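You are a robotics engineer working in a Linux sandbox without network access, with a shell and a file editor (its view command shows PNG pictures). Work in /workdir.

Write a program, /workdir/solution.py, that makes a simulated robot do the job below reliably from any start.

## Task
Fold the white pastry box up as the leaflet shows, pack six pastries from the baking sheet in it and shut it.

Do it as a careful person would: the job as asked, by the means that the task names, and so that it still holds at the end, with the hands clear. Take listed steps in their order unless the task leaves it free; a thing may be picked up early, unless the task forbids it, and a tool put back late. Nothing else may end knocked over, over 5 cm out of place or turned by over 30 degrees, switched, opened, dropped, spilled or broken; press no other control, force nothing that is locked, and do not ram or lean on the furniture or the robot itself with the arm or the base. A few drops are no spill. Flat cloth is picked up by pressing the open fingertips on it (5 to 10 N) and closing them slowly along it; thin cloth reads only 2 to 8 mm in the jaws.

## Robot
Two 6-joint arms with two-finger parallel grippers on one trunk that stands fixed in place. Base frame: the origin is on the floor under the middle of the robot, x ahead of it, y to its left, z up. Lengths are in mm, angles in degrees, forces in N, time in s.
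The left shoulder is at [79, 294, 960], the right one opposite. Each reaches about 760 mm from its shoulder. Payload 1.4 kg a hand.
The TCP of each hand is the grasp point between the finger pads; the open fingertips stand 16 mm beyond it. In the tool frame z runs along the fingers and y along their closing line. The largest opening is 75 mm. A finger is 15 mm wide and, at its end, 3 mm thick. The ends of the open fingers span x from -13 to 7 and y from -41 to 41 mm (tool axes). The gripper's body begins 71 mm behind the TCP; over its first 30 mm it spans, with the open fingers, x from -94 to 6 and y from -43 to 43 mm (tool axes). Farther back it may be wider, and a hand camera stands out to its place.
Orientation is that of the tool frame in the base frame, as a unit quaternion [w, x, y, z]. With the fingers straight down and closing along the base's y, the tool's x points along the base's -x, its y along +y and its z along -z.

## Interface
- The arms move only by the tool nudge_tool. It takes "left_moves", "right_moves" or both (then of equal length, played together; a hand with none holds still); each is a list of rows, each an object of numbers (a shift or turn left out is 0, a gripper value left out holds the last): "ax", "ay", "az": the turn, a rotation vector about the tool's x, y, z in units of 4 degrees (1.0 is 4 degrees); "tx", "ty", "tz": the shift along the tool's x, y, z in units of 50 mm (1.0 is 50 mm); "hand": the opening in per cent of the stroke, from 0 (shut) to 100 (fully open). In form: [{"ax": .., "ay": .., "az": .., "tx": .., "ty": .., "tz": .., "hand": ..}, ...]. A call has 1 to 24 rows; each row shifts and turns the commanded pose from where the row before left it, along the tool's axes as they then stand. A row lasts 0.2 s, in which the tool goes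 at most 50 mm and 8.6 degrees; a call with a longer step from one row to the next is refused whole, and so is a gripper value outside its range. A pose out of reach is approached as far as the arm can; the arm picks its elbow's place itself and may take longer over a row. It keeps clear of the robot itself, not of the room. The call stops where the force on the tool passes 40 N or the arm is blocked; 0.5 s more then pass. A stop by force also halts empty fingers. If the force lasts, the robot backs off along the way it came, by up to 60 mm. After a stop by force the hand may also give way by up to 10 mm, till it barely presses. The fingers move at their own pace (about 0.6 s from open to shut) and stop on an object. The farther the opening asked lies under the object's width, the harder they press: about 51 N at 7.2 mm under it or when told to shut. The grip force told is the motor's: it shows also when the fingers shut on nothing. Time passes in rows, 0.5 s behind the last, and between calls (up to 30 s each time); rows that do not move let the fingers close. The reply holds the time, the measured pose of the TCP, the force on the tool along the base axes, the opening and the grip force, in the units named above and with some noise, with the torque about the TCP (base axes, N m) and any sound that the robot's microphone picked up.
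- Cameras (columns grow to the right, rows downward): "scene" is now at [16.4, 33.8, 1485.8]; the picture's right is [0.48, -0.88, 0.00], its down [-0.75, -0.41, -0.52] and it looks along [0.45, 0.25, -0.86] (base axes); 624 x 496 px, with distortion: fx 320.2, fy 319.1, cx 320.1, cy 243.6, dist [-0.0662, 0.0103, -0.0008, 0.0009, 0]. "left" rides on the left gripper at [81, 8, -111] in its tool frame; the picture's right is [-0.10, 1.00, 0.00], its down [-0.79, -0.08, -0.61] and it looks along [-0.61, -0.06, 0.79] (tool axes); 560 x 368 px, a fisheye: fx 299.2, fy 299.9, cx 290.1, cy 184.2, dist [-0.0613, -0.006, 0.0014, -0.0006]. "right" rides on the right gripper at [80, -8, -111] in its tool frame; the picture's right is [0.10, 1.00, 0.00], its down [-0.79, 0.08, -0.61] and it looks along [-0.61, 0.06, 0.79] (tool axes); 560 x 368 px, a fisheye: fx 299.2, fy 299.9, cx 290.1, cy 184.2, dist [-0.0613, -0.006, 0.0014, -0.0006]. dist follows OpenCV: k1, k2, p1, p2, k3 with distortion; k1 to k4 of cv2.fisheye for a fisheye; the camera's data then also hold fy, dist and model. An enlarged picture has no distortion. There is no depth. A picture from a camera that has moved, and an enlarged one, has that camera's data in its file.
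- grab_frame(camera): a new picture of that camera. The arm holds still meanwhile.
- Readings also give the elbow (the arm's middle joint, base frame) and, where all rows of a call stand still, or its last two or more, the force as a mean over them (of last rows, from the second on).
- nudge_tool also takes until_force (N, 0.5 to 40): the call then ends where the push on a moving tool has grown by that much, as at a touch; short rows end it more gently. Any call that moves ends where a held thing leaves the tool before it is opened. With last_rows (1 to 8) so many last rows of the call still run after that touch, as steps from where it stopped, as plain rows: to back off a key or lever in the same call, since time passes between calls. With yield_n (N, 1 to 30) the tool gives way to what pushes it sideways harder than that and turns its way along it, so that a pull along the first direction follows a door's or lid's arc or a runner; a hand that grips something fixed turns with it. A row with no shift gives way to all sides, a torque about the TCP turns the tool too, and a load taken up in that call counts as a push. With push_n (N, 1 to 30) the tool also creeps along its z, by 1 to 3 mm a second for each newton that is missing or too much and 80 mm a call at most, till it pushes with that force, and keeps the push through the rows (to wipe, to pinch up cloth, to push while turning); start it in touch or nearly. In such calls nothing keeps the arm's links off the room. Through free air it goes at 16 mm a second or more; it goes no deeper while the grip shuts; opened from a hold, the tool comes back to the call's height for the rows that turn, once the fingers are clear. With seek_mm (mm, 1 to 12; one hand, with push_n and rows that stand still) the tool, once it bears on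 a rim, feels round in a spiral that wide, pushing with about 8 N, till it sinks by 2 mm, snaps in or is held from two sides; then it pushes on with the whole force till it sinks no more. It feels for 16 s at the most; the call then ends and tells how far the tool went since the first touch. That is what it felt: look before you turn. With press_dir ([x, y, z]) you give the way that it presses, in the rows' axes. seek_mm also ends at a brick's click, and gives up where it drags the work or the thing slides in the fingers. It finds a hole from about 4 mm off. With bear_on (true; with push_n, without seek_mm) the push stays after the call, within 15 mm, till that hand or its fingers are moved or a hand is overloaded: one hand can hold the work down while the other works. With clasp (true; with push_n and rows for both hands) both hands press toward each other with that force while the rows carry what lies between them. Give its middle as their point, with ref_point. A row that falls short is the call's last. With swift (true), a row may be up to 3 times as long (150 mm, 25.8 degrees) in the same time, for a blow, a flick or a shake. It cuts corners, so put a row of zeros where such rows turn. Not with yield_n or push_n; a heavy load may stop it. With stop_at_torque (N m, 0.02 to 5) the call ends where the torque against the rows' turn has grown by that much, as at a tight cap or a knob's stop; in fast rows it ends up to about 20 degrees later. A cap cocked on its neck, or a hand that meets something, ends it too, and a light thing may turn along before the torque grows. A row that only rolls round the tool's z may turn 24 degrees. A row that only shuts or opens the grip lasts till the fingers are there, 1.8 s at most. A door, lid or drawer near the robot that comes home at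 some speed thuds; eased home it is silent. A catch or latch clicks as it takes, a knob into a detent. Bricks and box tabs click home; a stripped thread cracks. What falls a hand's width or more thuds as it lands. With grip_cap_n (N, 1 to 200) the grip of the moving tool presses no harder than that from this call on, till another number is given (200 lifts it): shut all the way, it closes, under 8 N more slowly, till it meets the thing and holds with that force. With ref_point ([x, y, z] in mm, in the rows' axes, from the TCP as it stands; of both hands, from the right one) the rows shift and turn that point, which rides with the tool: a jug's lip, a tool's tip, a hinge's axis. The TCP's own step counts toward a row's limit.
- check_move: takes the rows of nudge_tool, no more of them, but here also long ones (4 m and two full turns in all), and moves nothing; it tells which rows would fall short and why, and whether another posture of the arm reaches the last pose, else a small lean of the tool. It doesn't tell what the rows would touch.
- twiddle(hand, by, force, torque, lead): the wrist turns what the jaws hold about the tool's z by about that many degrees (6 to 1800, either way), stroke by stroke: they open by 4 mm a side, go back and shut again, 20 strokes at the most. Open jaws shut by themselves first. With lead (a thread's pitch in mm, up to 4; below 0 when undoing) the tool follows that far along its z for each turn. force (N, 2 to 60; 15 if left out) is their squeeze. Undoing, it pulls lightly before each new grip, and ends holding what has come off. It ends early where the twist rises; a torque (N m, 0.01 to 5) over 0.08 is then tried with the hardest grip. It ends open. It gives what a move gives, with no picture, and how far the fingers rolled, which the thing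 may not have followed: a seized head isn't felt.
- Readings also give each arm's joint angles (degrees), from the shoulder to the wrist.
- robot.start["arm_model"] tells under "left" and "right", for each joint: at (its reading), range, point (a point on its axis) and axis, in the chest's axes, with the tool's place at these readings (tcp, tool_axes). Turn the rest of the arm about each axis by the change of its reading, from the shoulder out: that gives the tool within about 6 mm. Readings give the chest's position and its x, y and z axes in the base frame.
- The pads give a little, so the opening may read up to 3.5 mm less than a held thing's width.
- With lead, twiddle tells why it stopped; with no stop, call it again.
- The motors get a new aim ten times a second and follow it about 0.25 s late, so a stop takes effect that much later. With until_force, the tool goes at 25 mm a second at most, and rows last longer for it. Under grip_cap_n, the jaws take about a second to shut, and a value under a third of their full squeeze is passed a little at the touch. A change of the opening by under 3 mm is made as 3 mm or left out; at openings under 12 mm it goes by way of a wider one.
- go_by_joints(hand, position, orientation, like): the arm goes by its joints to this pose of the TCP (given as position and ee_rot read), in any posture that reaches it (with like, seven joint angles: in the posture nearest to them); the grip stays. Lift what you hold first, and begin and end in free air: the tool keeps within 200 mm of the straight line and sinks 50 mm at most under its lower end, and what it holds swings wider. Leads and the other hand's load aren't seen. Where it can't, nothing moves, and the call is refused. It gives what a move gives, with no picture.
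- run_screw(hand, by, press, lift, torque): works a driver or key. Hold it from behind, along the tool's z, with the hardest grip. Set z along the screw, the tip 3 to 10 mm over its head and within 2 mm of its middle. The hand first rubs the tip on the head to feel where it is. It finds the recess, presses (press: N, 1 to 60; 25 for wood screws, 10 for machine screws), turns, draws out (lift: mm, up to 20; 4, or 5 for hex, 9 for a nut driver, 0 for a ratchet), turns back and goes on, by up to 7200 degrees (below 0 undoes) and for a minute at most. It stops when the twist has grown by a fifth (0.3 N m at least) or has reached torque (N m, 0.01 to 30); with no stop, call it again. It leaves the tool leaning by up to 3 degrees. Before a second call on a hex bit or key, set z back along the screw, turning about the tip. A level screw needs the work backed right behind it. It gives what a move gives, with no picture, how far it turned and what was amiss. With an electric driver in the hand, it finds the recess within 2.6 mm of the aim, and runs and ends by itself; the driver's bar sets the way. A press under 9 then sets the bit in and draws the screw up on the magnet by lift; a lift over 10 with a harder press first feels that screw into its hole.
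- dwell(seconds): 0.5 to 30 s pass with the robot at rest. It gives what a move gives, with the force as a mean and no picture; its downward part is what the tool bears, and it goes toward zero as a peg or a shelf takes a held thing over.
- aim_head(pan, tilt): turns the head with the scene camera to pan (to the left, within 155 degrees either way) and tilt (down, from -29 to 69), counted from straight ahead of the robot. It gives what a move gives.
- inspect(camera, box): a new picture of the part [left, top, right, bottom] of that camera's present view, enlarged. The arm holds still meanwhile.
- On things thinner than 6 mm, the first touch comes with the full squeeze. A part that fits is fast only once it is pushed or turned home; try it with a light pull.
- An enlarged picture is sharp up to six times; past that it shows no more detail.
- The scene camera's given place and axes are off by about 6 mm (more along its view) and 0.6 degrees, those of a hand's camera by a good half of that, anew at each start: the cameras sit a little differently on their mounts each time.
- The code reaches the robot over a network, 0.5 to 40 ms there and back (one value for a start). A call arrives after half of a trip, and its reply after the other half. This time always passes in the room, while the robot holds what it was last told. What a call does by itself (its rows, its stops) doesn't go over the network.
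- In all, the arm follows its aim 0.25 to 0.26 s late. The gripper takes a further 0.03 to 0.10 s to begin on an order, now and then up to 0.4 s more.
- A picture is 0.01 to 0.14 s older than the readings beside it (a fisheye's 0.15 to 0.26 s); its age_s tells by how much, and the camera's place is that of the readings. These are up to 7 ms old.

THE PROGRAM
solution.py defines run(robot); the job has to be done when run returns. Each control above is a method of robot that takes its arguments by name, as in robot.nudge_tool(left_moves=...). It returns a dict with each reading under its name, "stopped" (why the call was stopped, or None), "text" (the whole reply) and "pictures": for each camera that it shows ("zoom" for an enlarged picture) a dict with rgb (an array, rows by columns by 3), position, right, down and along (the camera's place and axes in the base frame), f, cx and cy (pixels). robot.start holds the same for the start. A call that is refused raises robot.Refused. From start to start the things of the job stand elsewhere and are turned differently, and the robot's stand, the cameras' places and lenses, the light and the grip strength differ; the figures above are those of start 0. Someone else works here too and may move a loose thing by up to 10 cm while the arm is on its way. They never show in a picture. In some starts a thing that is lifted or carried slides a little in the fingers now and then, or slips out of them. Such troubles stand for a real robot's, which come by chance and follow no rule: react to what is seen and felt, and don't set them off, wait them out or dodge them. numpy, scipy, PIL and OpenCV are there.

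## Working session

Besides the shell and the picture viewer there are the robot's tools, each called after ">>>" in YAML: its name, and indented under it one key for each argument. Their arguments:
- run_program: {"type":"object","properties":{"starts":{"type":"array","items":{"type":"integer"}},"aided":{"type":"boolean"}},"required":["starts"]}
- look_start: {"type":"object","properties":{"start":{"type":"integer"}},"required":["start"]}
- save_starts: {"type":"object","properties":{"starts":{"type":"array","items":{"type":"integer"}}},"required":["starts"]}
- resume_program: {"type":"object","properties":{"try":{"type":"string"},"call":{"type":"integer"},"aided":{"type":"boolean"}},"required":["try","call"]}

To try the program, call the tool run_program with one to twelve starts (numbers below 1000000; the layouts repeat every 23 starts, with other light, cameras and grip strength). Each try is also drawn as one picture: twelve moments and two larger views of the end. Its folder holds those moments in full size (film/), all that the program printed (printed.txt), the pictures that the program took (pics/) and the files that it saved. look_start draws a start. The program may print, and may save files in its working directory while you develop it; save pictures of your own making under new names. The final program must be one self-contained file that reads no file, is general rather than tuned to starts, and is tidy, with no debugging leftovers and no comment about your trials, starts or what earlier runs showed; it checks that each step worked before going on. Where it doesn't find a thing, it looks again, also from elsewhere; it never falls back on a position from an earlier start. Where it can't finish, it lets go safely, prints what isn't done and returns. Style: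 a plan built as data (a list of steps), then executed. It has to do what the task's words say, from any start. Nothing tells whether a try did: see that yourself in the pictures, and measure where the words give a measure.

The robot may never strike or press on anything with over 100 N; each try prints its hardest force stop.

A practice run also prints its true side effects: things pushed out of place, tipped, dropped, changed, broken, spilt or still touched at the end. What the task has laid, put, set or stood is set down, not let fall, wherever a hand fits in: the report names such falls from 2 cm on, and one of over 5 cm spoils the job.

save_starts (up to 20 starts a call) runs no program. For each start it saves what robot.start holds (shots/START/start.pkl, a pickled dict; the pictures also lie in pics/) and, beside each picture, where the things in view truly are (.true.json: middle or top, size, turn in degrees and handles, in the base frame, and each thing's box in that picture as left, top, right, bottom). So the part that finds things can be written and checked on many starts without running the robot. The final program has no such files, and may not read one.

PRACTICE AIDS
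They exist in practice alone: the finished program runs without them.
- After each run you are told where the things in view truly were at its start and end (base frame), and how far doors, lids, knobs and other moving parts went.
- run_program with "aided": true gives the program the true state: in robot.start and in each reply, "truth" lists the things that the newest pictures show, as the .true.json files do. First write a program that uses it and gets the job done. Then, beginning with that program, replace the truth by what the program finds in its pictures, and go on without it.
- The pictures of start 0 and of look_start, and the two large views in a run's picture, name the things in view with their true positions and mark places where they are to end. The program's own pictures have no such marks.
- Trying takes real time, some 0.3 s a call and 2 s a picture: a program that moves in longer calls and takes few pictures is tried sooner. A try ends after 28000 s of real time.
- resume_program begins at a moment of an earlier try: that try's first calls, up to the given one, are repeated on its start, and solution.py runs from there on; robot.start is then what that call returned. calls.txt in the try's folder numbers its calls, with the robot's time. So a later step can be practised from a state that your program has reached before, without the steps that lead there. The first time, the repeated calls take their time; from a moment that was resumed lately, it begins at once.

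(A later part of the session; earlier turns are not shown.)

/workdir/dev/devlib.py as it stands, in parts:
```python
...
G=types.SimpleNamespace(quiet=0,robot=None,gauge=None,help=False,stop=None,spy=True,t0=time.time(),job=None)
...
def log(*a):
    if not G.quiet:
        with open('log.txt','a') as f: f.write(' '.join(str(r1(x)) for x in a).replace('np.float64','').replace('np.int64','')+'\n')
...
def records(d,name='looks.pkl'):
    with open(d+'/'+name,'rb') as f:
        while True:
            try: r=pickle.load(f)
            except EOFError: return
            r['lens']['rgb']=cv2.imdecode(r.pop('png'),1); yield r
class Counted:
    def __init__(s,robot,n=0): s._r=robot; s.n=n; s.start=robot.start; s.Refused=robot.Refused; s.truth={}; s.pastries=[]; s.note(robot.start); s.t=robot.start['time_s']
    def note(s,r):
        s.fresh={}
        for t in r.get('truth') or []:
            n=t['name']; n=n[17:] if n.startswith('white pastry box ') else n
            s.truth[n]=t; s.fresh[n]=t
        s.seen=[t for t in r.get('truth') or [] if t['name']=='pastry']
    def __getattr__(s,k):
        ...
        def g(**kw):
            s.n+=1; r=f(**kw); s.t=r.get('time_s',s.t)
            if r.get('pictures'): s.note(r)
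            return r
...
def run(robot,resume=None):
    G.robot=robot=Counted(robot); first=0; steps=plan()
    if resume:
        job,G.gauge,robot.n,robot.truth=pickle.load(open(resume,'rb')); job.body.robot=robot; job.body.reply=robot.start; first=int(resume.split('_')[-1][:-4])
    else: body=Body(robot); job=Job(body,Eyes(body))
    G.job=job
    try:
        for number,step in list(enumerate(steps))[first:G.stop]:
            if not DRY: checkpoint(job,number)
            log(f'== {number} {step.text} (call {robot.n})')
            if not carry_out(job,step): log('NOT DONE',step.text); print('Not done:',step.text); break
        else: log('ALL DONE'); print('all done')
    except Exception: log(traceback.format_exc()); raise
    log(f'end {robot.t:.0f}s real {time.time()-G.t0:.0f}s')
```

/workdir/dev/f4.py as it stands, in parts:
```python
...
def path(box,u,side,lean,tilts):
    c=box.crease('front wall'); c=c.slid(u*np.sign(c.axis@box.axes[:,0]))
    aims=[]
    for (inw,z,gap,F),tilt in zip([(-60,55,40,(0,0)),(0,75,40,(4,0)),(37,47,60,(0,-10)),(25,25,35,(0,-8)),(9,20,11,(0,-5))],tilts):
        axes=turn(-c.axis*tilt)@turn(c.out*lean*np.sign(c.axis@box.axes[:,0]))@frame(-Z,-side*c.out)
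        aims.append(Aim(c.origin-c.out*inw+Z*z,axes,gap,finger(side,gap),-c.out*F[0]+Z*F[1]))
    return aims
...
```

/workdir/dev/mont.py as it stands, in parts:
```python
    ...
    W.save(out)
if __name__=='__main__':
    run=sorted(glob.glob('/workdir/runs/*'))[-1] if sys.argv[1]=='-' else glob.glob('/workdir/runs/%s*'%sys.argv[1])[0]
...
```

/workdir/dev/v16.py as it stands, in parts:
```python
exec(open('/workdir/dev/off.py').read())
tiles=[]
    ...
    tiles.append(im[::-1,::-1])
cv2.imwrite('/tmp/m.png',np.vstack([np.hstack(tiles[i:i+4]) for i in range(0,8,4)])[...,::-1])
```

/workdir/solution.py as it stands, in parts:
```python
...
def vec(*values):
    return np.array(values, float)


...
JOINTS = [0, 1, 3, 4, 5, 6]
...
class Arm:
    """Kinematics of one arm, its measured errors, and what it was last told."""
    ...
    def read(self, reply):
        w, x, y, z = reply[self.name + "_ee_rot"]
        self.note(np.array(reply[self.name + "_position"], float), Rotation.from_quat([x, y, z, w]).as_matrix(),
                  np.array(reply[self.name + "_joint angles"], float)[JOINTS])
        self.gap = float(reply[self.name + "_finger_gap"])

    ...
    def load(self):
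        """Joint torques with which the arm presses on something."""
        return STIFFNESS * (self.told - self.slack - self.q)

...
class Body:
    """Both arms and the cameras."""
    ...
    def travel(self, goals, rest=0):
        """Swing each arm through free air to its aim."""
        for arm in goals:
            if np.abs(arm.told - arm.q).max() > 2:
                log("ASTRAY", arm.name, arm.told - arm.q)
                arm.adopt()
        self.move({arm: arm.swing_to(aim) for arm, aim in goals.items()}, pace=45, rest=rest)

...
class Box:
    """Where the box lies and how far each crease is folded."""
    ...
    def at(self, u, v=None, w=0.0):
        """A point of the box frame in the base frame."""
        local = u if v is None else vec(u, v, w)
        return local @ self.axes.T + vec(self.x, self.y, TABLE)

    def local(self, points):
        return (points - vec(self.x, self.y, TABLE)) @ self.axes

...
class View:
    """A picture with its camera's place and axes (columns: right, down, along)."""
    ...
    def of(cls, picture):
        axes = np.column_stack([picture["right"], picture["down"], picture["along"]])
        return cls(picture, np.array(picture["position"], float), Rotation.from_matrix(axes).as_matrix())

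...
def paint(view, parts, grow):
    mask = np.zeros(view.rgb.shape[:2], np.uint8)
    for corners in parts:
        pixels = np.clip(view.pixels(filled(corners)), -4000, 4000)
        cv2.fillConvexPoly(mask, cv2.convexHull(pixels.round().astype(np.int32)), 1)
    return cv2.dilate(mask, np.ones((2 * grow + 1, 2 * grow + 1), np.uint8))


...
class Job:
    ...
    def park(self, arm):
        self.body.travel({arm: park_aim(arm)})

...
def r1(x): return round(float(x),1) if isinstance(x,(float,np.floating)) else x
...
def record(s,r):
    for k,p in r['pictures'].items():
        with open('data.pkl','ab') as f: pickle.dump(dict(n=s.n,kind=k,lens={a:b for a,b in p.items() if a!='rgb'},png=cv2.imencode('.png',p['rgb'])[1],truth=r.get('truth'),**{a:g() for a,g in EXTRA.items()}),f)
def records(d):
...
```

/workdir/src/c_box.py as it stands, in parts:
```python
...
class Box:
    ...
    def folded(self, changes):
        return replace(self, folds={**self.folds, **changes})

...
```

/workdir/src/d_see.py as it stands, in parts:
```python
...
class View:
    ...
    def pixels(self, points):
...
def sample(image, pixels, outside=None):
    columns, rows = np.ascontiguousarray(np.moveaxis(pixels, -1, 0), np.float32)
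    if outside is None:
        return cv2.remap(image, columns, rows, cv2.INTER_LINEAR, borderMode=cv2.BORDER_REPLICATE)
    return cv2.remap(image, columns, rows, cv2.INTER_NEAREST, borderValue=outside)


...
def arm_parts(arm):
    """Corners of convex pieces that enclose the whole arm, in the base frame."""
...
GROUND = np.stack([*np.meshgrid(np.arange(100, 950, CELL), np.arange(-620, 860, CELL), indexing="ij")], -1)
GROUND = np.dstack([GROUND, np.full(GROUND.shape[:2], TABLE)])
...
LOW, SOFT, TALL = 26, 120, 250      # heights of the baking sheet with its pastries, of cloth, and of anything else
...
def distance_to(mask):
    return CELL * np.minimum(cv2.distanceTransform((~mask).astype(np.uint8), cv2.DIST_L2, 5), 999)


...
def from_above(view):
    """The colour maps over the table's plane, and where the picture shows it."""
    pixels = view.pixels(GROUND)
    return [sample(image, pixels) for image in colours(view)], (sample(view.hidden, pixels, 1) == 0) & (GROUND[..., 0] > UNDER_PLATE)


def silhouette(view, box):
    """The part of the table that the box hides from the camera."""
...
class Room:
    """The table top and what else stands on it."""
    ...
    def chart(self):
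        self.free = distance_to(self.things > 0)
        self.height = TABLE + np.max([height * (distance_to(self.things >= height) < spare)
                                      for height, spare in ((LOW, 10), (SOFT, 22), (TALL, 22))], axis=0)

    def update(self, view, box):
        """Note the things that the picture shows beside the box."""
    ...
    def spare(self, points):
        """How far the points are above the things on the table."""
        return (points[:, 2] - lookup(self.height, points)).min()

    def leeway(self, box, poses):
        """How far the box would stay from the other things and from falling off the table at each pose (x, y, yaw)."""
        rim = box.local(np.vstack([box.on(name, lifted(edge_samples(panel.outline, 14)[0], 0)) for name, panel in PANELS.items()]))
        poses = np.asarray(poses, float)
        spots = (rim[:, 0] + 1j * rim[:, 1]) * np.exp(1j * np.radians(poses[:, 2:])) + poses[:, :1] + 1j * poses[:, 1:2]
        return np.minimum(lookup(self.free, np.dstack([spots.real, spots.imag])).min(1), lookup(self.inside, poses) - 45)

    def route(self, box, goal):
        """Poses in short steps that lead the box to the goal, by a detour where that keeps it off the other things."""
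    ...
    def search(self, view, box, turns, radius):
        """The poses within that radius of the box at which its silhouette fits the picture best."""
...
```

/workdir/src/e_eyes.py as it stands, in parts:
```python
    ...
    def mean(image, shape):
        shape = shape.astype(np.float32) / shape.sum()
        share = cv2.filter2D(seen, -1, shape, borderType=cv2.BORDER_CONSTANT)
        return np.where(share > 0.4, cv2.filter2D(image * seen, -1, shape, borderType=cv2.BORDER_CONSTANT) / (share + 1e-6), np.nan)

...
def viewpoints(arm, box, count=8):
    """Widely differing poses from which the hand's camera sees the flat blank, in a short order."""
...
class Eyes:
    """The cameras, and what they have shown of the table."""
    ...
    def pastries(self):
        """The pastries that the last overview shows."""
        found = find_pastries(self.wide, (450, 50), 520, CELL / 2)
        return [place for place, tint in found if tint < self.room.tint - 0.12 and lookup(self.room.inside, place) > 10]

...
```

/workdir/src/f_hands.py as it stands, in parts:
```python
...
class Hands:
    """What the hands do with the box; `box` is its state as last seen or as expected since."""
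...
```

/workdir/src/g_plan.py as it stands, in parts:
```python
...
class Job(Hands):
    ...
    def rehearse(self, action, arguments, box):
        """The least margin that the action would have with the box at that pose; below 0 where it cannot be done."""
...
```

```bash
cd /workdir; cat > dev/fake.py <<'EOF'
import pickle,numpy as np,json,sys,os,time,glob,functools
from scipy.spatial.transform import Rotation as Ro
from scipy.spatial import cKDTree
@functools.lru_cache(200)
def _hp(gap):
    P=[]
    for z in np.arange(16,-72,-7.):
        x0=np.interp(-z,[-16,12,58,71],[-5,-28,-85,-90]); t=np.interp(-z,[-16,12,55],[2.5,6,25])
        P+=[(x,sd*(gap/2+y),z) for x in np.linspace(x0,6,7) for y in(0,t) for sd in(1,-1)]
    P+=[(x,y,z) for x in np.linspace(-94,6,8) for y in np.linspace(-45,45,7) for z in(-71,-90,-110,-135)]
    P+=[(-44+45*np.cos(a),45*np.sin(a),z) for a in np.arange(0,6.28,.4) for z in np.arange(-140,-300,-15.)]
    P+=[(88+x,y,-120+z) for x in(-18,0,18) for y in(-25,0,25) for z in(-18,0,18)]+[(x,0,-160+x/2.2) for x in range(0,80,10)]
    return np.array(P,float)
def hand_points(gap): return _hp(round(gap))
class Fake:
    "ideal kinematic robot, to try the rows offline"
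    class Refused(Exception): pass
    room=None
    def __init__(s,n):
        s.start=pickle.load(open(f'/workdir/shots/{n}/start.pkl','rb')); s.calls=0; s.rows=0
        s.things=[t for f in sorted(glob.glob(f'/workdir/shots/{n}/pics/000_*.true.json')) for t in json.load(open(f))['things']]
        s.r=dict(s.start,stopped=None,text=''); s.P={}
        for h in('left','right'):
            w,x,y,z=s.r[h+'_ee_rot']; s.P[h]=[np.array(s.r[h+'_position'],float),Ro.from_quat([x,y,z,w]).as_matrix()]
    def nudge_tool(s,**kw):
        s.calls+=1; n=0; track={}
        for h in('left','right'):
            p,R=s.P[h]; rows=kw.get(h+'_moves',[]); track[h]=[(p,R)]; n=max(n,len(rows)); assert len(rows)<=24
            for r in rows:
                t=np.array([r.get(k,0) for k in('tx','ty','tz')])*50.; a=np.array([r.get(k,0) for k in('ax','ay','az')])*4.
                assert np.linalg.norm(t)<=50 and np.linalg.norm(a)<=8.6,(t,a)
                p=p+R@t; R=R@Ro.from_rotvec(np.radians(a)).as_matrix()
                if 'hand' in r: s.r[h+'_finger_gap']=max(2.5,r['hand']*.75)
                track[h].append((p,R))
            s.P[h]=[p,R]; x,y,z,w=Ro.from_matrix(R).as_quat(); s.r[h+'_position']=p; s.r[h+'_ee_rot']=[w,x,y,z]
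        worst=[1e9]*3
        for i in range(1,n+1):
            pts={}
            for h in track:
                p,R=track[h][min(i,len(track[h])-1)]; pts[h]=hand_points(s.r[h+'_finger_gap'])@R.T+p; P=pts[h]; B=P[hand_points(0)[:,2]<-30]
                worst[1]=min(worst[1],s.room.spare(B) if s.room else 99); worst[2]=min(worst[2],np.maximum(P[:,0]-150,P[:,2]-895).min())
            if np.linalg.norm(pts['left'].mean(0)-pts['right'].mean(0))<450: worst[0]=min(worst[0],cKDTree(pts['left']).query(pts['right'],distance_upper_bound=30)[0].min())
        if worst[0]<22 or worst[1]<4 or worst[2]<12:
            with open('log.txt','a') as f: f.write(f'  !! call {s.calls}: hands {worst[0]:.0f} table {worst[1]:.0f} plate {worst[2]:.0f}\n')
        s.rows+=n; s.r['time_s']+=.5+.2*n
        return dict(s.r,pictures={})
    def dwell(s,seconds): s.r['time_s']+=seconds; return dict(s.r,pictures={})
    def aim_head(s,**k): return dict(s.r,pictures={})
if __name__=='__main__':
    src=open('/workdir/solution.py').read()
    for S in map(int,sys.argv[1:]):
        os.makedirs(f'/tmp/dry{S}',exist_ok=True); os.chdir(f'/tmp/dry{S}'); open('log.txt','w')
        exec(src[:src.index('# ---- launch')] if '# ---- launch' in src else src)
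        def _read(self,reply):
            w,x,y,z=reply[self.name+'_ee_rot']; self.note(np.array(reply[self.name+'_position'],float),Rotation.from_quat([x,y,z,w]).as_matrix(),self.told if hasattr(self,'told') else np.array(reply[self.name+'_joint angles'],float)[JOINTS]); self.gap=float(reply[self.name+'_finger_gap'])
        Arm.read=_read
        _rf=Arm.row_for
        Arm.row_for=lambda self,q,torque,gap,_rf=_rf:_rf(self,q,torque*0,gap)
        Body.grips=lambda *a:True
        f=Fake(S); B=[t for t in f.things if t['name']=='white pastry box'][0]; blank=Box(*B['centre'][:2],B['yaw'])
        P=[np.array(c) for c in {tuple(t['centre']) for t in f.things if t['name']=='pastry'}]
        d=f'/workdir/runs/059_start{S}'; body0=Body(f)
        if os.path.exists(d):
            r=next(records(d,'data.pkl')); v=View.of(r['lens'])
            for a,(q,g) in zip(body0.arms,r['arms']): a.true_angles=lambda q=q:q
        else: v=View.of(f.start['pictures']['scene'])
        v.hidden=paint(v,[p for a in body0.arms for p in arm_parts(a)],3); room=Room(v)
        seen=room.search(v,blank,np.arange(-3,4,1.5),40)[0]; v=v.moved(vec(blank.x-seen.x,blank.y-seen.y,0,0,0,0)); room=Room(v); room.update(v,blank); f.room=room
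        for p in P: room.things[np.linalg.norm(GROUND[...,:2]-p[:2],axis=-1)<50]=LOW
        room.chart()
        def survey(s):
            s.room=room
            for a in s.body.arms: a.room=room
            return blank
        def calibrate(s,box):
            for a in s.body.arms:
                for aim in viewpoints(a,box): s.body.travel({a:aim})
                s.body.park(a)
            return box
        def find(s,box,doubts):
            log(f'[{f.calls} {f.r["time_s"]:.0f}s]',vec(box.x,box.y,box.yaw),'leeway',room.leeway(box,[(box.x,box.y,box.yaw)])[0]); j=G.job
            j.pastries[:]=[p for p in j.pastries]; return box
        inside=[]
        Eyes.survey,Eyes.calibrate,Eyes.find=survey,calibrate,find
        Eyes.glance=lambda s,b,d:b; Eyes.pastry_near=lambda s,a,p:p; Eyes.pastries=lambda s:P+[G.job.box.at(p) for p in inside]
        def moved(s,a,b,old=Hands.move_pastry):
            old(s,a,b)
            if not G.quiet: P[:]=[p for p in P if p is not a]; inside.append(s.box.local(b))
        Hands.move_pastry=moved
        def carried(s,goal,old=Hands.carry_toward):
            R=room.route(s.box,goal); log('  route',len(R),'leeway',room.leeway(s.box,[(p.x,p.y,p.yaw) for p in R]).min()); old(s,goal)
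        Hands.carry_toward=carried
        t=time.time(); run(f); L=open('log.txt').read()
        print(S,'pastries',len(P)+len(inside),'DONE' if 'ALL DONE' in L else 'NOT',f.calls,'calls',round(f.r['time_s']),'s; cpu',round(time.time()-t),'failed',L.count('FAILED'),'!!',L.count('!!'),'carries',L.count('route'),flush=True)
EOF
cat > dev/off.py <<'EOF'
"offline: the program's parts with an ideal robot"
import sys,os,glob
sys.path.insert(0,'/workdir/dev')
from fake import Fake
os.makedirs('/tmp/dry',exist_ok=True); os.chdir('/tmp/dry')
for f in sorted(glob.glob('/workdir/src/[a-z]_*.py'))+['/workdir/dev/devlib.py']: exec(compile(open(f).read(),f,'exec'))
def offline(n=20): return Body(Fake(n))
EOF
cat > dev/mk <<'EOF'
#!/bin/bash
# mk 'python settings'  -> development build;  mk final -> clean build
cd /workdir
if [ "$1" = final ]; then cat src/[a-z]_*.py | grep -v '  #D$' > solution.py
else (cat src/[a-z]_*.py dev/devlib.py; echo '# ---- launch'; echo "$1") > solution.py; fi
python3 -c "exec(compile(open('solution.py').read(),'solution.py','exec'))" && echo built
EOF
dev/mk && OMP_NUM_THREADS=1 timeout 500 python3 dev/fake.py 10; cut -c1-150 /tmp/dry10/log.txt | grep -vE "^    |pinch|take"
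```

```text
built
all done
10 pastries 6 DONE 485 calls 984 s; cpu 37 failed 0 !! 14 carries 11
== 0 find the flat blank (call 0)
[21 55s] [ 436.  281. -111.] leeway 37.6
== 1 prise a side up (call 21)
  lever ((-25.0), 1) 0.0 gap 42.6 exp 51.6 [-1.4 -2.5 -2.1]
[30 72s] [ 436.  281. -111.] leeway 37.6
  lever ((-25.0), 1) 12.0 gap 59.0 exp 68.0 [-1.5 -2.5 -2. ]
[39 89s] [ 436.  281. -111.] leeway 37.6
== 2 prise the left side up (call 41)
== 3 prise the right side up (call 41)
  pose [400. 290. -92.]  margin 12.0 of 1
  route 3 leeway 36.8
[49 105s] [400. 290. -92.] leeway 38.4
  pose [400. 290. -92.] here margin 15.0 of 1
  lever ((25.0), -1) 0.0 gap 42.6 exp 51.6 [-0.8  2.  -1.5]
[58 124s] [400. 290. -92.] leeway 40.0
  pose [400. 290. -92.] here margin 15.0 of 1
  lever ((25.0), -1) 12.0 gap 59.0 exp 68.0 [-0.8  1.9 -1.4]
[67 142s] [400. 290. -92.] leeway 40.0
== 4 fold the left side up (call 71)
  pose [400. 290. -92.] here margin 15.0 of 1
[77 168s] [400. 290. -92.] leeway 40.0
  pose [400. 290. -92.] here margin 15.0 of 1
[87 194s] [400. 290. -92.] leeway 40.0
== 5 fold the right side up (call 93)
  pose [400. 290. -92.] here margin 15.0 of 1
[97 223s] [400. 290. -92.] leeway 80.0
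== 6 fold the right back ear in (call 104)
  pose [395. 295.  -3.]  margin 12.0 of 1
  route 11 leeway 20.0
[107 241s] [395. 295.  -3.] leeway 20.0
  pose [395. 295.  -3.] here margin 15.0 of 1
  hold (30, 0, 0, (-45, -140)) [ -6.9  -8.6 -11.4] F [-0.2 -0.1  1.5]
[124 288s] [395. 295.  -3.] leeway 20.0
== 7 fold the right front ear in (call 132)
  pose [395. 295.  -3.] here margin 12.1 of 1
  hold (40, 0, -90, (-45, -155)) [ -8.1  -8.7 -13.6] F [ 0.  -0.2  0.9]
[143 337s] [395. 295.  -3.] leeway 20.0
== 8 fold the left back ear in (call 152)
  pose [395. 295.  -3.] here margin 15.0 of 1
  hold (30, 0, 0, (0, -140)) [ -7.5  -7.9 -12. ] F [-0.2 -0.1  1.4]
[160 379s] [395. 295.  -3.] leeway 20.0
== 9 fold the left front ear in (call 170)
  pose [395. 310. -19.]  margin 8.2 of 19
  route 2 leeway 25.6
[170 392s] [395. 310. -19.] leeway 25.6
  pose [395. 310. -19.] here margin 11.2 of 1
  !! call 173: hands 1000000000 table 2 plate 98
  hold (40, 25, 90, (80, -155)) [ -8.1  -6.7 -13.6] F [ 0.  -0.7  1.5]
  !! call 174: hands 1000000000 table 2 plate 70
  !! call 175: hands 1000000000 table 2 plate 44
  !! call 176: hands 1000000000 table 2 plate 43
  !! call 177: hands 1000000000 table 2 plate 43
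  !! call 178: hands 1000000000 table 2 plate 43
  !! call 179: hands 1000000000 table 2 plate 39
  !! call 180: hands 1000000000 table 2 plate 38
  !! call 181: hands 1000000000 table 2 plate 38
  !! call 182: hands 1000000000 table 2 plate 38
  !! call 183: hands 1000000000 table 2 plate 66
  !! call 184: hands 1000000000 table 2 plate 71
[188 439s] [395. 310. -19.] leeway 25.6
== 10 fold the front wall up (call 199)
  pose [390. 300.   0.]  margin 12.0 of 2
  route 2 leeway 24.0
[198 451s] [390. 300.   0.] leeway 24.0
  pose [390. 300.   0.] here margin 15.0 of 1
  tip (34, 'left side')
[209 486s] [390. 300.   0.] leeway 56.0
== 11 roll the inner wall in till its tabs click (call 221)
  pose [405. 280.  15.]  margin 12.0 of 1
  route 3 leeway 23.2
[219 500s] [405. 280.  15.] leeway 23.2
  pose [405. 280.  15.] here margin 15.0 of 1
  roll (-40, -55, 1)
  hold (12, -25, 0, (30, 35)) [-7.1 -2.5 -7.4] F [-0.2  0.2  2.5]
  !! call 240: hands 1000000000 table 47 plate 5
  !! call 241: hands 1000000000 table 47 plate 7
[247 545s] [405. 280.  15.] leeway 79.1
== 12 raise the back wall and the lid (call 259)
  pose [420. 270.  -7.]  margin 12.0 of 1
  route 3 leeway 64.7
[258 563s] [420. 270.  -7.] leeway 88.0
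  pose [420. 270.  -7.] here margin 15.0 of 1
  tip (38, 'left side')
[269 583s] [420. 270.  -7.] leeway 88.0
== 13 fold the lid's flap in (call 282)
  pose [460. 245.  15.]  margin 12.0 of 1
  route 4 leeway 36.8
[279 597s] [460. 245.  15.] leeway 36.8
  pose [460. 245.  15.] here margin 15.0 of 1
[289 622s] [460. 245.  15.] leeway 36.8
== 14 fold the lid's right wing in (call 303)
  pose [380. 350. -90.]  margin 12.0 of 1
  route 14 leeway 53.6
[300 642s] [380. 350. -90.] leeway 107.0
  pose [380. 350. -90.] here margin 15.0 of 1
[310 673s] [380. 350. -90.] leeway 107.0
== 15 fold the lid's left wing in (call 325)
  pose [380. 250. -90.]  margin 12.0 of 1
  route 4 leeway 40.0
[320 686s] [380. 250. -90.] leeway 40.0
  pose [380. 250. -90.] here margin 15.0 of 1
[330 716s] [380. 250. -90.] leeway 40.0
== 16 stand the back wall up (call 346)
  pose [420. 270.  -7.]  margin 11.1 of 1
  route 9 leeway 38.4
[340 731s] [420. 270.  -7.] leeway 88.0
  pose [420. 270.  -7.] here margin 14.1 of 1
  tip (38, 'left side')
[351 763s] [420. 270.  -7.] leeway 88.0
== 17 pack six pastries (call 368)
  pose [420. 270.  -7.] here margin 12.5 of 1
  pastry left 15 0 65 9.5 [393.  46. 753.] [58.  36.  12.3]
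[365 785s] [420. 270.  -7.] leeway 88.0
  pose [420. 270.  -7.] here margin 15.0 of 1
  pastry left 15 0 0 9.5 [466.  18. 753.] [-0.  36.  12.3]
[379 806s] [420. 270.  -7.] leeway 88.0
  pose [420. 270.  -7.] here margin 13.0 of 1
  pastry left 15 0 0 9.5 [366. -27. 753.] [-58.   36.   12.3]
[393 829s] [420. 270.  -7.] leeway 88.0
  pose [420. 270.  -7.] here margin 15.0 of 1
  pastry left 15 0 0 9.5 [438. -55. 753.] [ 58.  -24.   12.3]
[407 850s] [420. 270.  -7.] leeway 88.0
  pose [420. 270.  -7.] here margin 15.0 of 1
  pastry left 15 0 0 9.5 [ 338. -100.  753.] [  0.  -24.   12.3]
[421 873s] [420. 270.  -7.] leeway 88.0
  pose [420. 270.  -7.] here margin 15.0 of 1
  pastry left 24 0 0 9.5 [ 411. -128.  753.] [-58.  -24.   12.3]
[435 895s] [420. 270.  -7.] leeway 88.0
== 18 shut the lid (call 452)
  pose [425. 255.  27.]  margin 8.5 of 1
  route 4 leeway 32.0
[446 914s] [425. 255.  27.] leeway 32.0
  pose [425. 255.  27.] here margin 11.5 of 1
  tuck (-40, -50) 50 11.7
[485 984s] [425. 255.  27.] leeway 32.0
ALL DONE
end 984s real 37s
```

```bash
cd /workdir; export OMP_NUM_THREADS=1 OPENBLAS_NUM_THREADS=1; (python3 dev/fake.py 0 1 2 3 4 5 6 7 8 9 11 > /tmp/a.txt 2>&1 &  python3 dev/fake.py 12 13 14 15 16 17 18 19 20 21 22 > /tmp/b.txt 2>&1; wait); cat /tmp/a.txt /tmp/b.txt | grep -v "^all done" | cut -c1-200
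```

```text
prise the left side up: there is no place for the box at which the hands can do this
prise the left side up: there is no place for the box at which the hands can do this
prise the left side up: there is no place for the box at which the hands can do this
prise the left side up: there is no place for the box at which the hands can do this
prise the left side up: there is no place for the box at which the hands can do this
prise the left side up: there is no place for the box at which the hands can do this
prise the left side up: there is no place for the box at which the hands can do this
prise the left side up: there is no place for the box at which the hands can do this
prise the left side up: there is no place for the box at which the hands can do this
prise the left side up: there is no place for the box at which the hands can do this
Not done: prise the left side up
0 pastries 6 NOT 40 calls 95 s; cpu 6 failed 10 !! 0 carries 0
1 pastries 6 DONE 495 calls 1028 s; cpu 38 failed 0 !! 1 carries 12
prise a side up: the left hand finds no way to the work
prise a side up: the left hand finds no way to the work
prise a side up: the left hand finds no way to the work
prise a side up: the left hand finds no way to the work
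prise a side up: the left hand finds no way to the work
prise a side up: the left hand finds no way to the work
prise a side up: the left hand finds no way to the work
prise a side up: the left hand finds no way to the work
prise a side up: the left hand finds no way to the work
prise a side up: the left hand finds no way to the work
Not done: prise a side up
2 pastries 6 NOT 22 calls 62 s; cpu 6 failed 10 !! 0 carries 0
prise the right side up: there is no place for the box at which the hands can do this
prise the right side up: there is no place for the box at which the hands can do this
prise the right side up: there is no place for the box at which the hands can do this
prise the right side up: there is no place for the box at which the hands can do this
prise the right side up: there is no place for the box at which the hands can do this
prise the right side up: there is no place for the box at which the hands can do this
prise the right side up: there is no place for the box at which the hands can do this
prise the right side up: there is no place for the box at which the hands can do this
prise the right side up: there is no place for the box at which the hands can do this
prise the right side up: there is no place for the box at which the hands can do this
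Not done: prise the right side up
3 pastries 6 NOT 38 calls 101 s; cpu 6 failed 10 !! 0 carries 0
prise the left side up: there is no place for the box at which the hands can do this
prise the left side up: there is no place for the box at which the hands can do this
prise the left side up: there is no place for the box at which the hands can do this
prise the left side up: there is no place for the box at which the hands can do this
prise the left side up: there is no place for the box at which the hands can do this
prise the left side up: there is no place for the box at which the hands can do this
prise the left side up: there is no place for the box at which the hands can do this
prise the left side up: there is no place for the box at which the hands can do this
prise the left side up: there is no place for the box at which the hands can do this
prise the left side up: there is no place for the box at which the hands can do this
Not done: prise the left side up
4 pastries 6 NOT 40 calls 90 s; cpu 7 failed 10 !! 0 carries 0
5 pastries 6 DONE 488 calls 1007 s; cpu 34 failed 0 !! 15 carries 11
prise a side up: the left hand finds no way to the work
prise a side up: the left hand finds no way to the work
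prise a side up: the left hand finds no way to the work
prise a side up: the left hand finds no way to the work
prise a side up: the left hand finds no way to the work
prise a side up: the left hand finds no way to the work
prise a side up: the left hand finds no way to the work
prise a side up: the left hand finds no way to the work
prise a side up: the left hand finds no way to the work
prise a side up: the left hand finds no way to the work
Not done: prise a side up
6 pastries 6 NOT 20 calls 59 s; cpu 7 failed 10 !! 0 carries 0
prise a side up: the left hand finds no way to the work
prise a side up: the left hand finds no way to the work
prise a side up: the left hand finds no way to the work
prise a side up: the left hand finds no way to the work
prise a side up: the left hand finds no way to the work
prise a side up: the left hand finds no way to the work
prise a side up: the left hand finds no way to the work
prise a side up: the left hand finds no way to the work
prise a side up: the left hand finds no way to the work
prise a side up: the left hand finds no way to the work
Not done: prise a side up
7 pastries 6 NOT 21 calls 56 s; cpu 4 failed 10 !! 0 carries 0
8 pastries 6 DONE 493 calls 1025 s; cpu 41 failed 0 !! 12 carries 12
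prise a side up: the left hand finds no way to the work
prise a side up: the left hand finds no way to the work
prise a side up: the left hand finds no way to the work
prise a side up: the left hand finds no way to the work
prise a side up: the left hand finds no way to the work
prise a side up: the left hand finds no way to the work
prise a side up: the left hand finds no way to the work
prise a side up: the left hand finds no way to the work
prise a side up: the left hand finds no way to the work
prise a side up: the left hand finds no way to the work
Not done: prise a side up
9 pastries 6 NOT 21 calls 65 s; cpu 3 failed 10 !! 0 carries 0
prise a side up: the left hand finds no way to the work
prise a side up: the left hand finds no way to the work
prise a side up: the left hand finds no way to the work
prise a side up: the left hand finds no way to the work
prise a side up: the left hand finds no way to the work
prise a side up: the left hand finds no way to the work
prise a side up: the left hand finds no way to the work
prise a side up: the left hand finds no way to the work
prise a side up: the left hand finds no way to the work
Not done: prise a side up
11 pastries 6 NOT 32 calls 87 s; cpu 9 failed 9 !! 0 carries 0
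prise the left side up: there is no place for the box at which the hands can do this
prise the left side up: there is no place for the box at which the hands can do this
prise the left side up: there is no place for the box at which the hands can do this
prise the left side up: there is no place for the box at which the hands can do this
prise the left side up: there is no place for the box at which the hands can do this
prise the left side up: there is no place for the box at which the hands can do this
prise the left side up: there is no place for the box at which the hands can do this
prise the left side up: there is no place for the box at which the hands can do this
prise the left side up: there is no place for the box at which the hands can do this
prise the left side up: there is no place for the box at which the hands can do this
Not done: prise the left side up
12 pastries 6 NOT 39 calls 97 s; cpu 8 failed 10 !! 0 carries 0
13 pastries 6 DONE 495 calls 1030 s; cpu 33 failed 0 !! 4 carries 12
14 pastries 6 DONE 496 calls 1029 s; cpu 32 failed 0 !! 11 carries 12
prise a side up: the left hand finds no way to the work
prise a side up: the left hand finds no way to the work
prise a side up: the left hand finds no way to the work
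prise a side up: the left hand finds no way to the work
prise a side up: the left hand finds no way to the work
prise a side up: the left hand finds no way to the work
prise a side up: the left hand finds no way to the work
prise a side up: the left hand finds no way to the work
prise a side up: the left hand finds no way to the work
Not done: prise a side up
15 pastries 6 NOT 31 calls 81 s; cpu 8 failed 9 !! 0 carries 0
16 pastries 6 DONE 508 calls 1036 s; cpu 42 failed 0 !! 15 carries 13
17 pastries 6 DONE 502 calls 1049 s; cpu 34 failed 0 !! 2 carries 13
fold the lid's right wing in: there is no place for the box at which the hands can do this
fold the lid's right wing in: there is no place for the box at which the hands can do this
fold the lid's right wing in: there is no place for the box at which the hands can do this
fold the lid's right wing in: there is no place for the box at which the hands can do this
fold the lid's right wing in: there is no place for the box at which the hands can do this
Not done: fold the lid's right wing in
18 pastries 6 NOT 277 calls 638 s; cpu 22 failed 5 !! 0 carries 6
prise a side up: the left hand finds no way to the work
prise a side up: the left hand finds no way to the work
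prise a side up: the left hand finds no way to the work
prise a side up: the left hand finds no way to the work
prise a side up: the left hand finds no way to the work
prise a side up: the left hand finds no way to the work
prise a side up: the left hand finds no way to the work
prise a side up: the left hand finds no way to the work
prise a side up: the left hand finds no way to the work
prise a side up: the left hand finds no way to the work
Not done: prise a side up
19 pastries 6 NOT 23 calls 59 s; cpu 4 failed 10 !! 0 carries 0
prise a side up: the left hand finds no way to the work
prise a side up: the left hand finds no way to the work
prise a side up: the left hand finds no way to the work
prise a side up: the left hand finds no way to the work
prise a side up: the left hand finds no way to the work
prise a side up: the left hand finds no way to the work
prise a side up: the left hand finds no way to the work
prise a side up: the left hand finds no way to the work
prise a side up: the left hand finds no way to the work
prise a side up: the left hand finds no way to the work
Not done: prise a side up
20 pastries 6 NOT 24 calls 64 s; cpu 4 failed 10 !! 0 carries 0
prise a side up: the left hand finds no way to the work
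prise a side up: the left hand finds no way to the work
prise a side up: the left hand finds no way to the work
prise a side up: the left hand finds no way to the work
prise a side up: the left hand finds no way to the work
prise a side up: the left hand finds no way to the work
prise a side up: the left hand finds no way to the work
prise a side up: the left hand finds no way to the work
prise a side up: the left hand finds no way to the work
Not done: prise a side up
21 pastries 6 NOT 32 calls 84 s; cpu 6 failed 9 !! 0 carries 0
22 pastries 6 DONE 503 calls 1060 s; cpu 36 failed 0 !! 0 carries 13
```

```bash
cd /workdir; cat > dev/v17.py <<'EOF'
exec(open('/workdir/dev/off.py').read())
G.quiet=1
tiles=[]
for S in range(23):
    f=Fake(S); body=Body(f); B=[t for t in f.things if t['name']=='white pastry box'][0]; blank=Box(*B['centre'][:2],B['yaw'])
    v=View.of(f.start['pictures']['scene']); v.hidden=paint(v,[p for a in body.arms for p in arm_parts(a)],3); room=Room(v)
    seen=room.search(v,blank,np.arange(-3,4,1.5),40)[0]; v=v.moved(vec(blank.x-seen.x,blank.y-seen.y,0,0,0,0)); room=Room(v); room.update(v,blank)
    im=sample(v.rgb,v.pixels(GROUND)).copy(); seen=from_above(v)[1]; im[~seen]//=2
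    for m,c in((room.inside>0,(0,255,0)),(room.things==LOW,(255,255,0)),(room.things==SOFT,(255,0,255)),(room.things==TALL,(0,0,255)),(silhouette(v,blank),(0,255,255))):
        im[m&(distance_to(~m)<5)]=c
    im=im[::-1,::-1].copy(); cv2.putText(im,str(S),(4,18),0,.6,(255,255,0),2); tiles.append(im)
    room.things*=0; room.chart(); eyes=Eyes(body); eyes.room=room; job=Job(body,eyes); job.box=blank
    for a in body.arms: a.room=room
    body.park(*body.arms)
    print(S,[[r1(job.rehearse(Job.lever,(n,),blank.folded({n:a}))) for a in(0,11)] for n in SIDES],end=' | ')
tiles+=[tiles[0]*0]*2
cv2.imwrite('/tmp/m.png',np.vstack([np.hstack(tiles[i:i+5]) for i in range(0,25,5)])[...,::-1])
EOF
python3 dev/v17.py
```

```text
0 [[-1.0, -1.0], [12.0, 12.0]] | 1 [[12.0, 3.3], [-1.0, -1.0]] | 2 [[-1.0, -1.0], [-1.0, -1.0]] | 3 [[12.0, 3.7], [-1.0, -1.0]] | 4 [[-1.0, -1.0], [12.0, 12.0]] | 5 [[-1.0, -1.0], [12.0, 12.0]] | 6 [[-1.0, -1.0], [-1.0, -1.0]] | 7 [[-1.0, -1.0], [-1.0, -1.0]] | 8 [[12.0, 7.6], [-1.0, 8.7]] | 9 [[-1.0, -1.0], [-1.0, -1.0]] | 10 [[-1.0, -1.0], [12.0, -1.0]] | 11 [[-1.0, -1.0], [-1.0, -1.0]] | 12 [[-1.0, -1.0], [12.0, 12.0]] | 13 [[-1.0, -1.0], [12.0, 12.0]] | 14 [[12.0, 12.0], [12.0, 12.0]] | 15 [[11.6, -1.0], [-1.0, -1.0]] | Traceback (most recent call last):
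  File "/workdir/dev/v17.py", line 6, in <module>
    v=View.of(f.start['pictures']['scene']); v.hidden=paint(v,[p for a in body.arms for p in arm_parts(a)],3); room=Room(v)
                                                                                                                    ~~~~^^^
  File "/workdir/src/d_see.py", line 143, in __init__
    corners = cv2.boxPoints(cv2.minAreaRect(np.argwhere(top)[:, ::-1].astype(np.int32)))
                            ~~~~~~~~~~~~~~~^^^^^^^^^^^^^^^^^^^^^^^^^^^^^^^^^^^^^^^^^^^^
cv2.error: OpenCV(4.12.0) /io/opencv/modules/imgproc/src/convhull.cpp:143: error: (-215:Assertion failed) total >= 0 && (depth == CV_32F || depth == CV_32S) in function 'convexHull'
```

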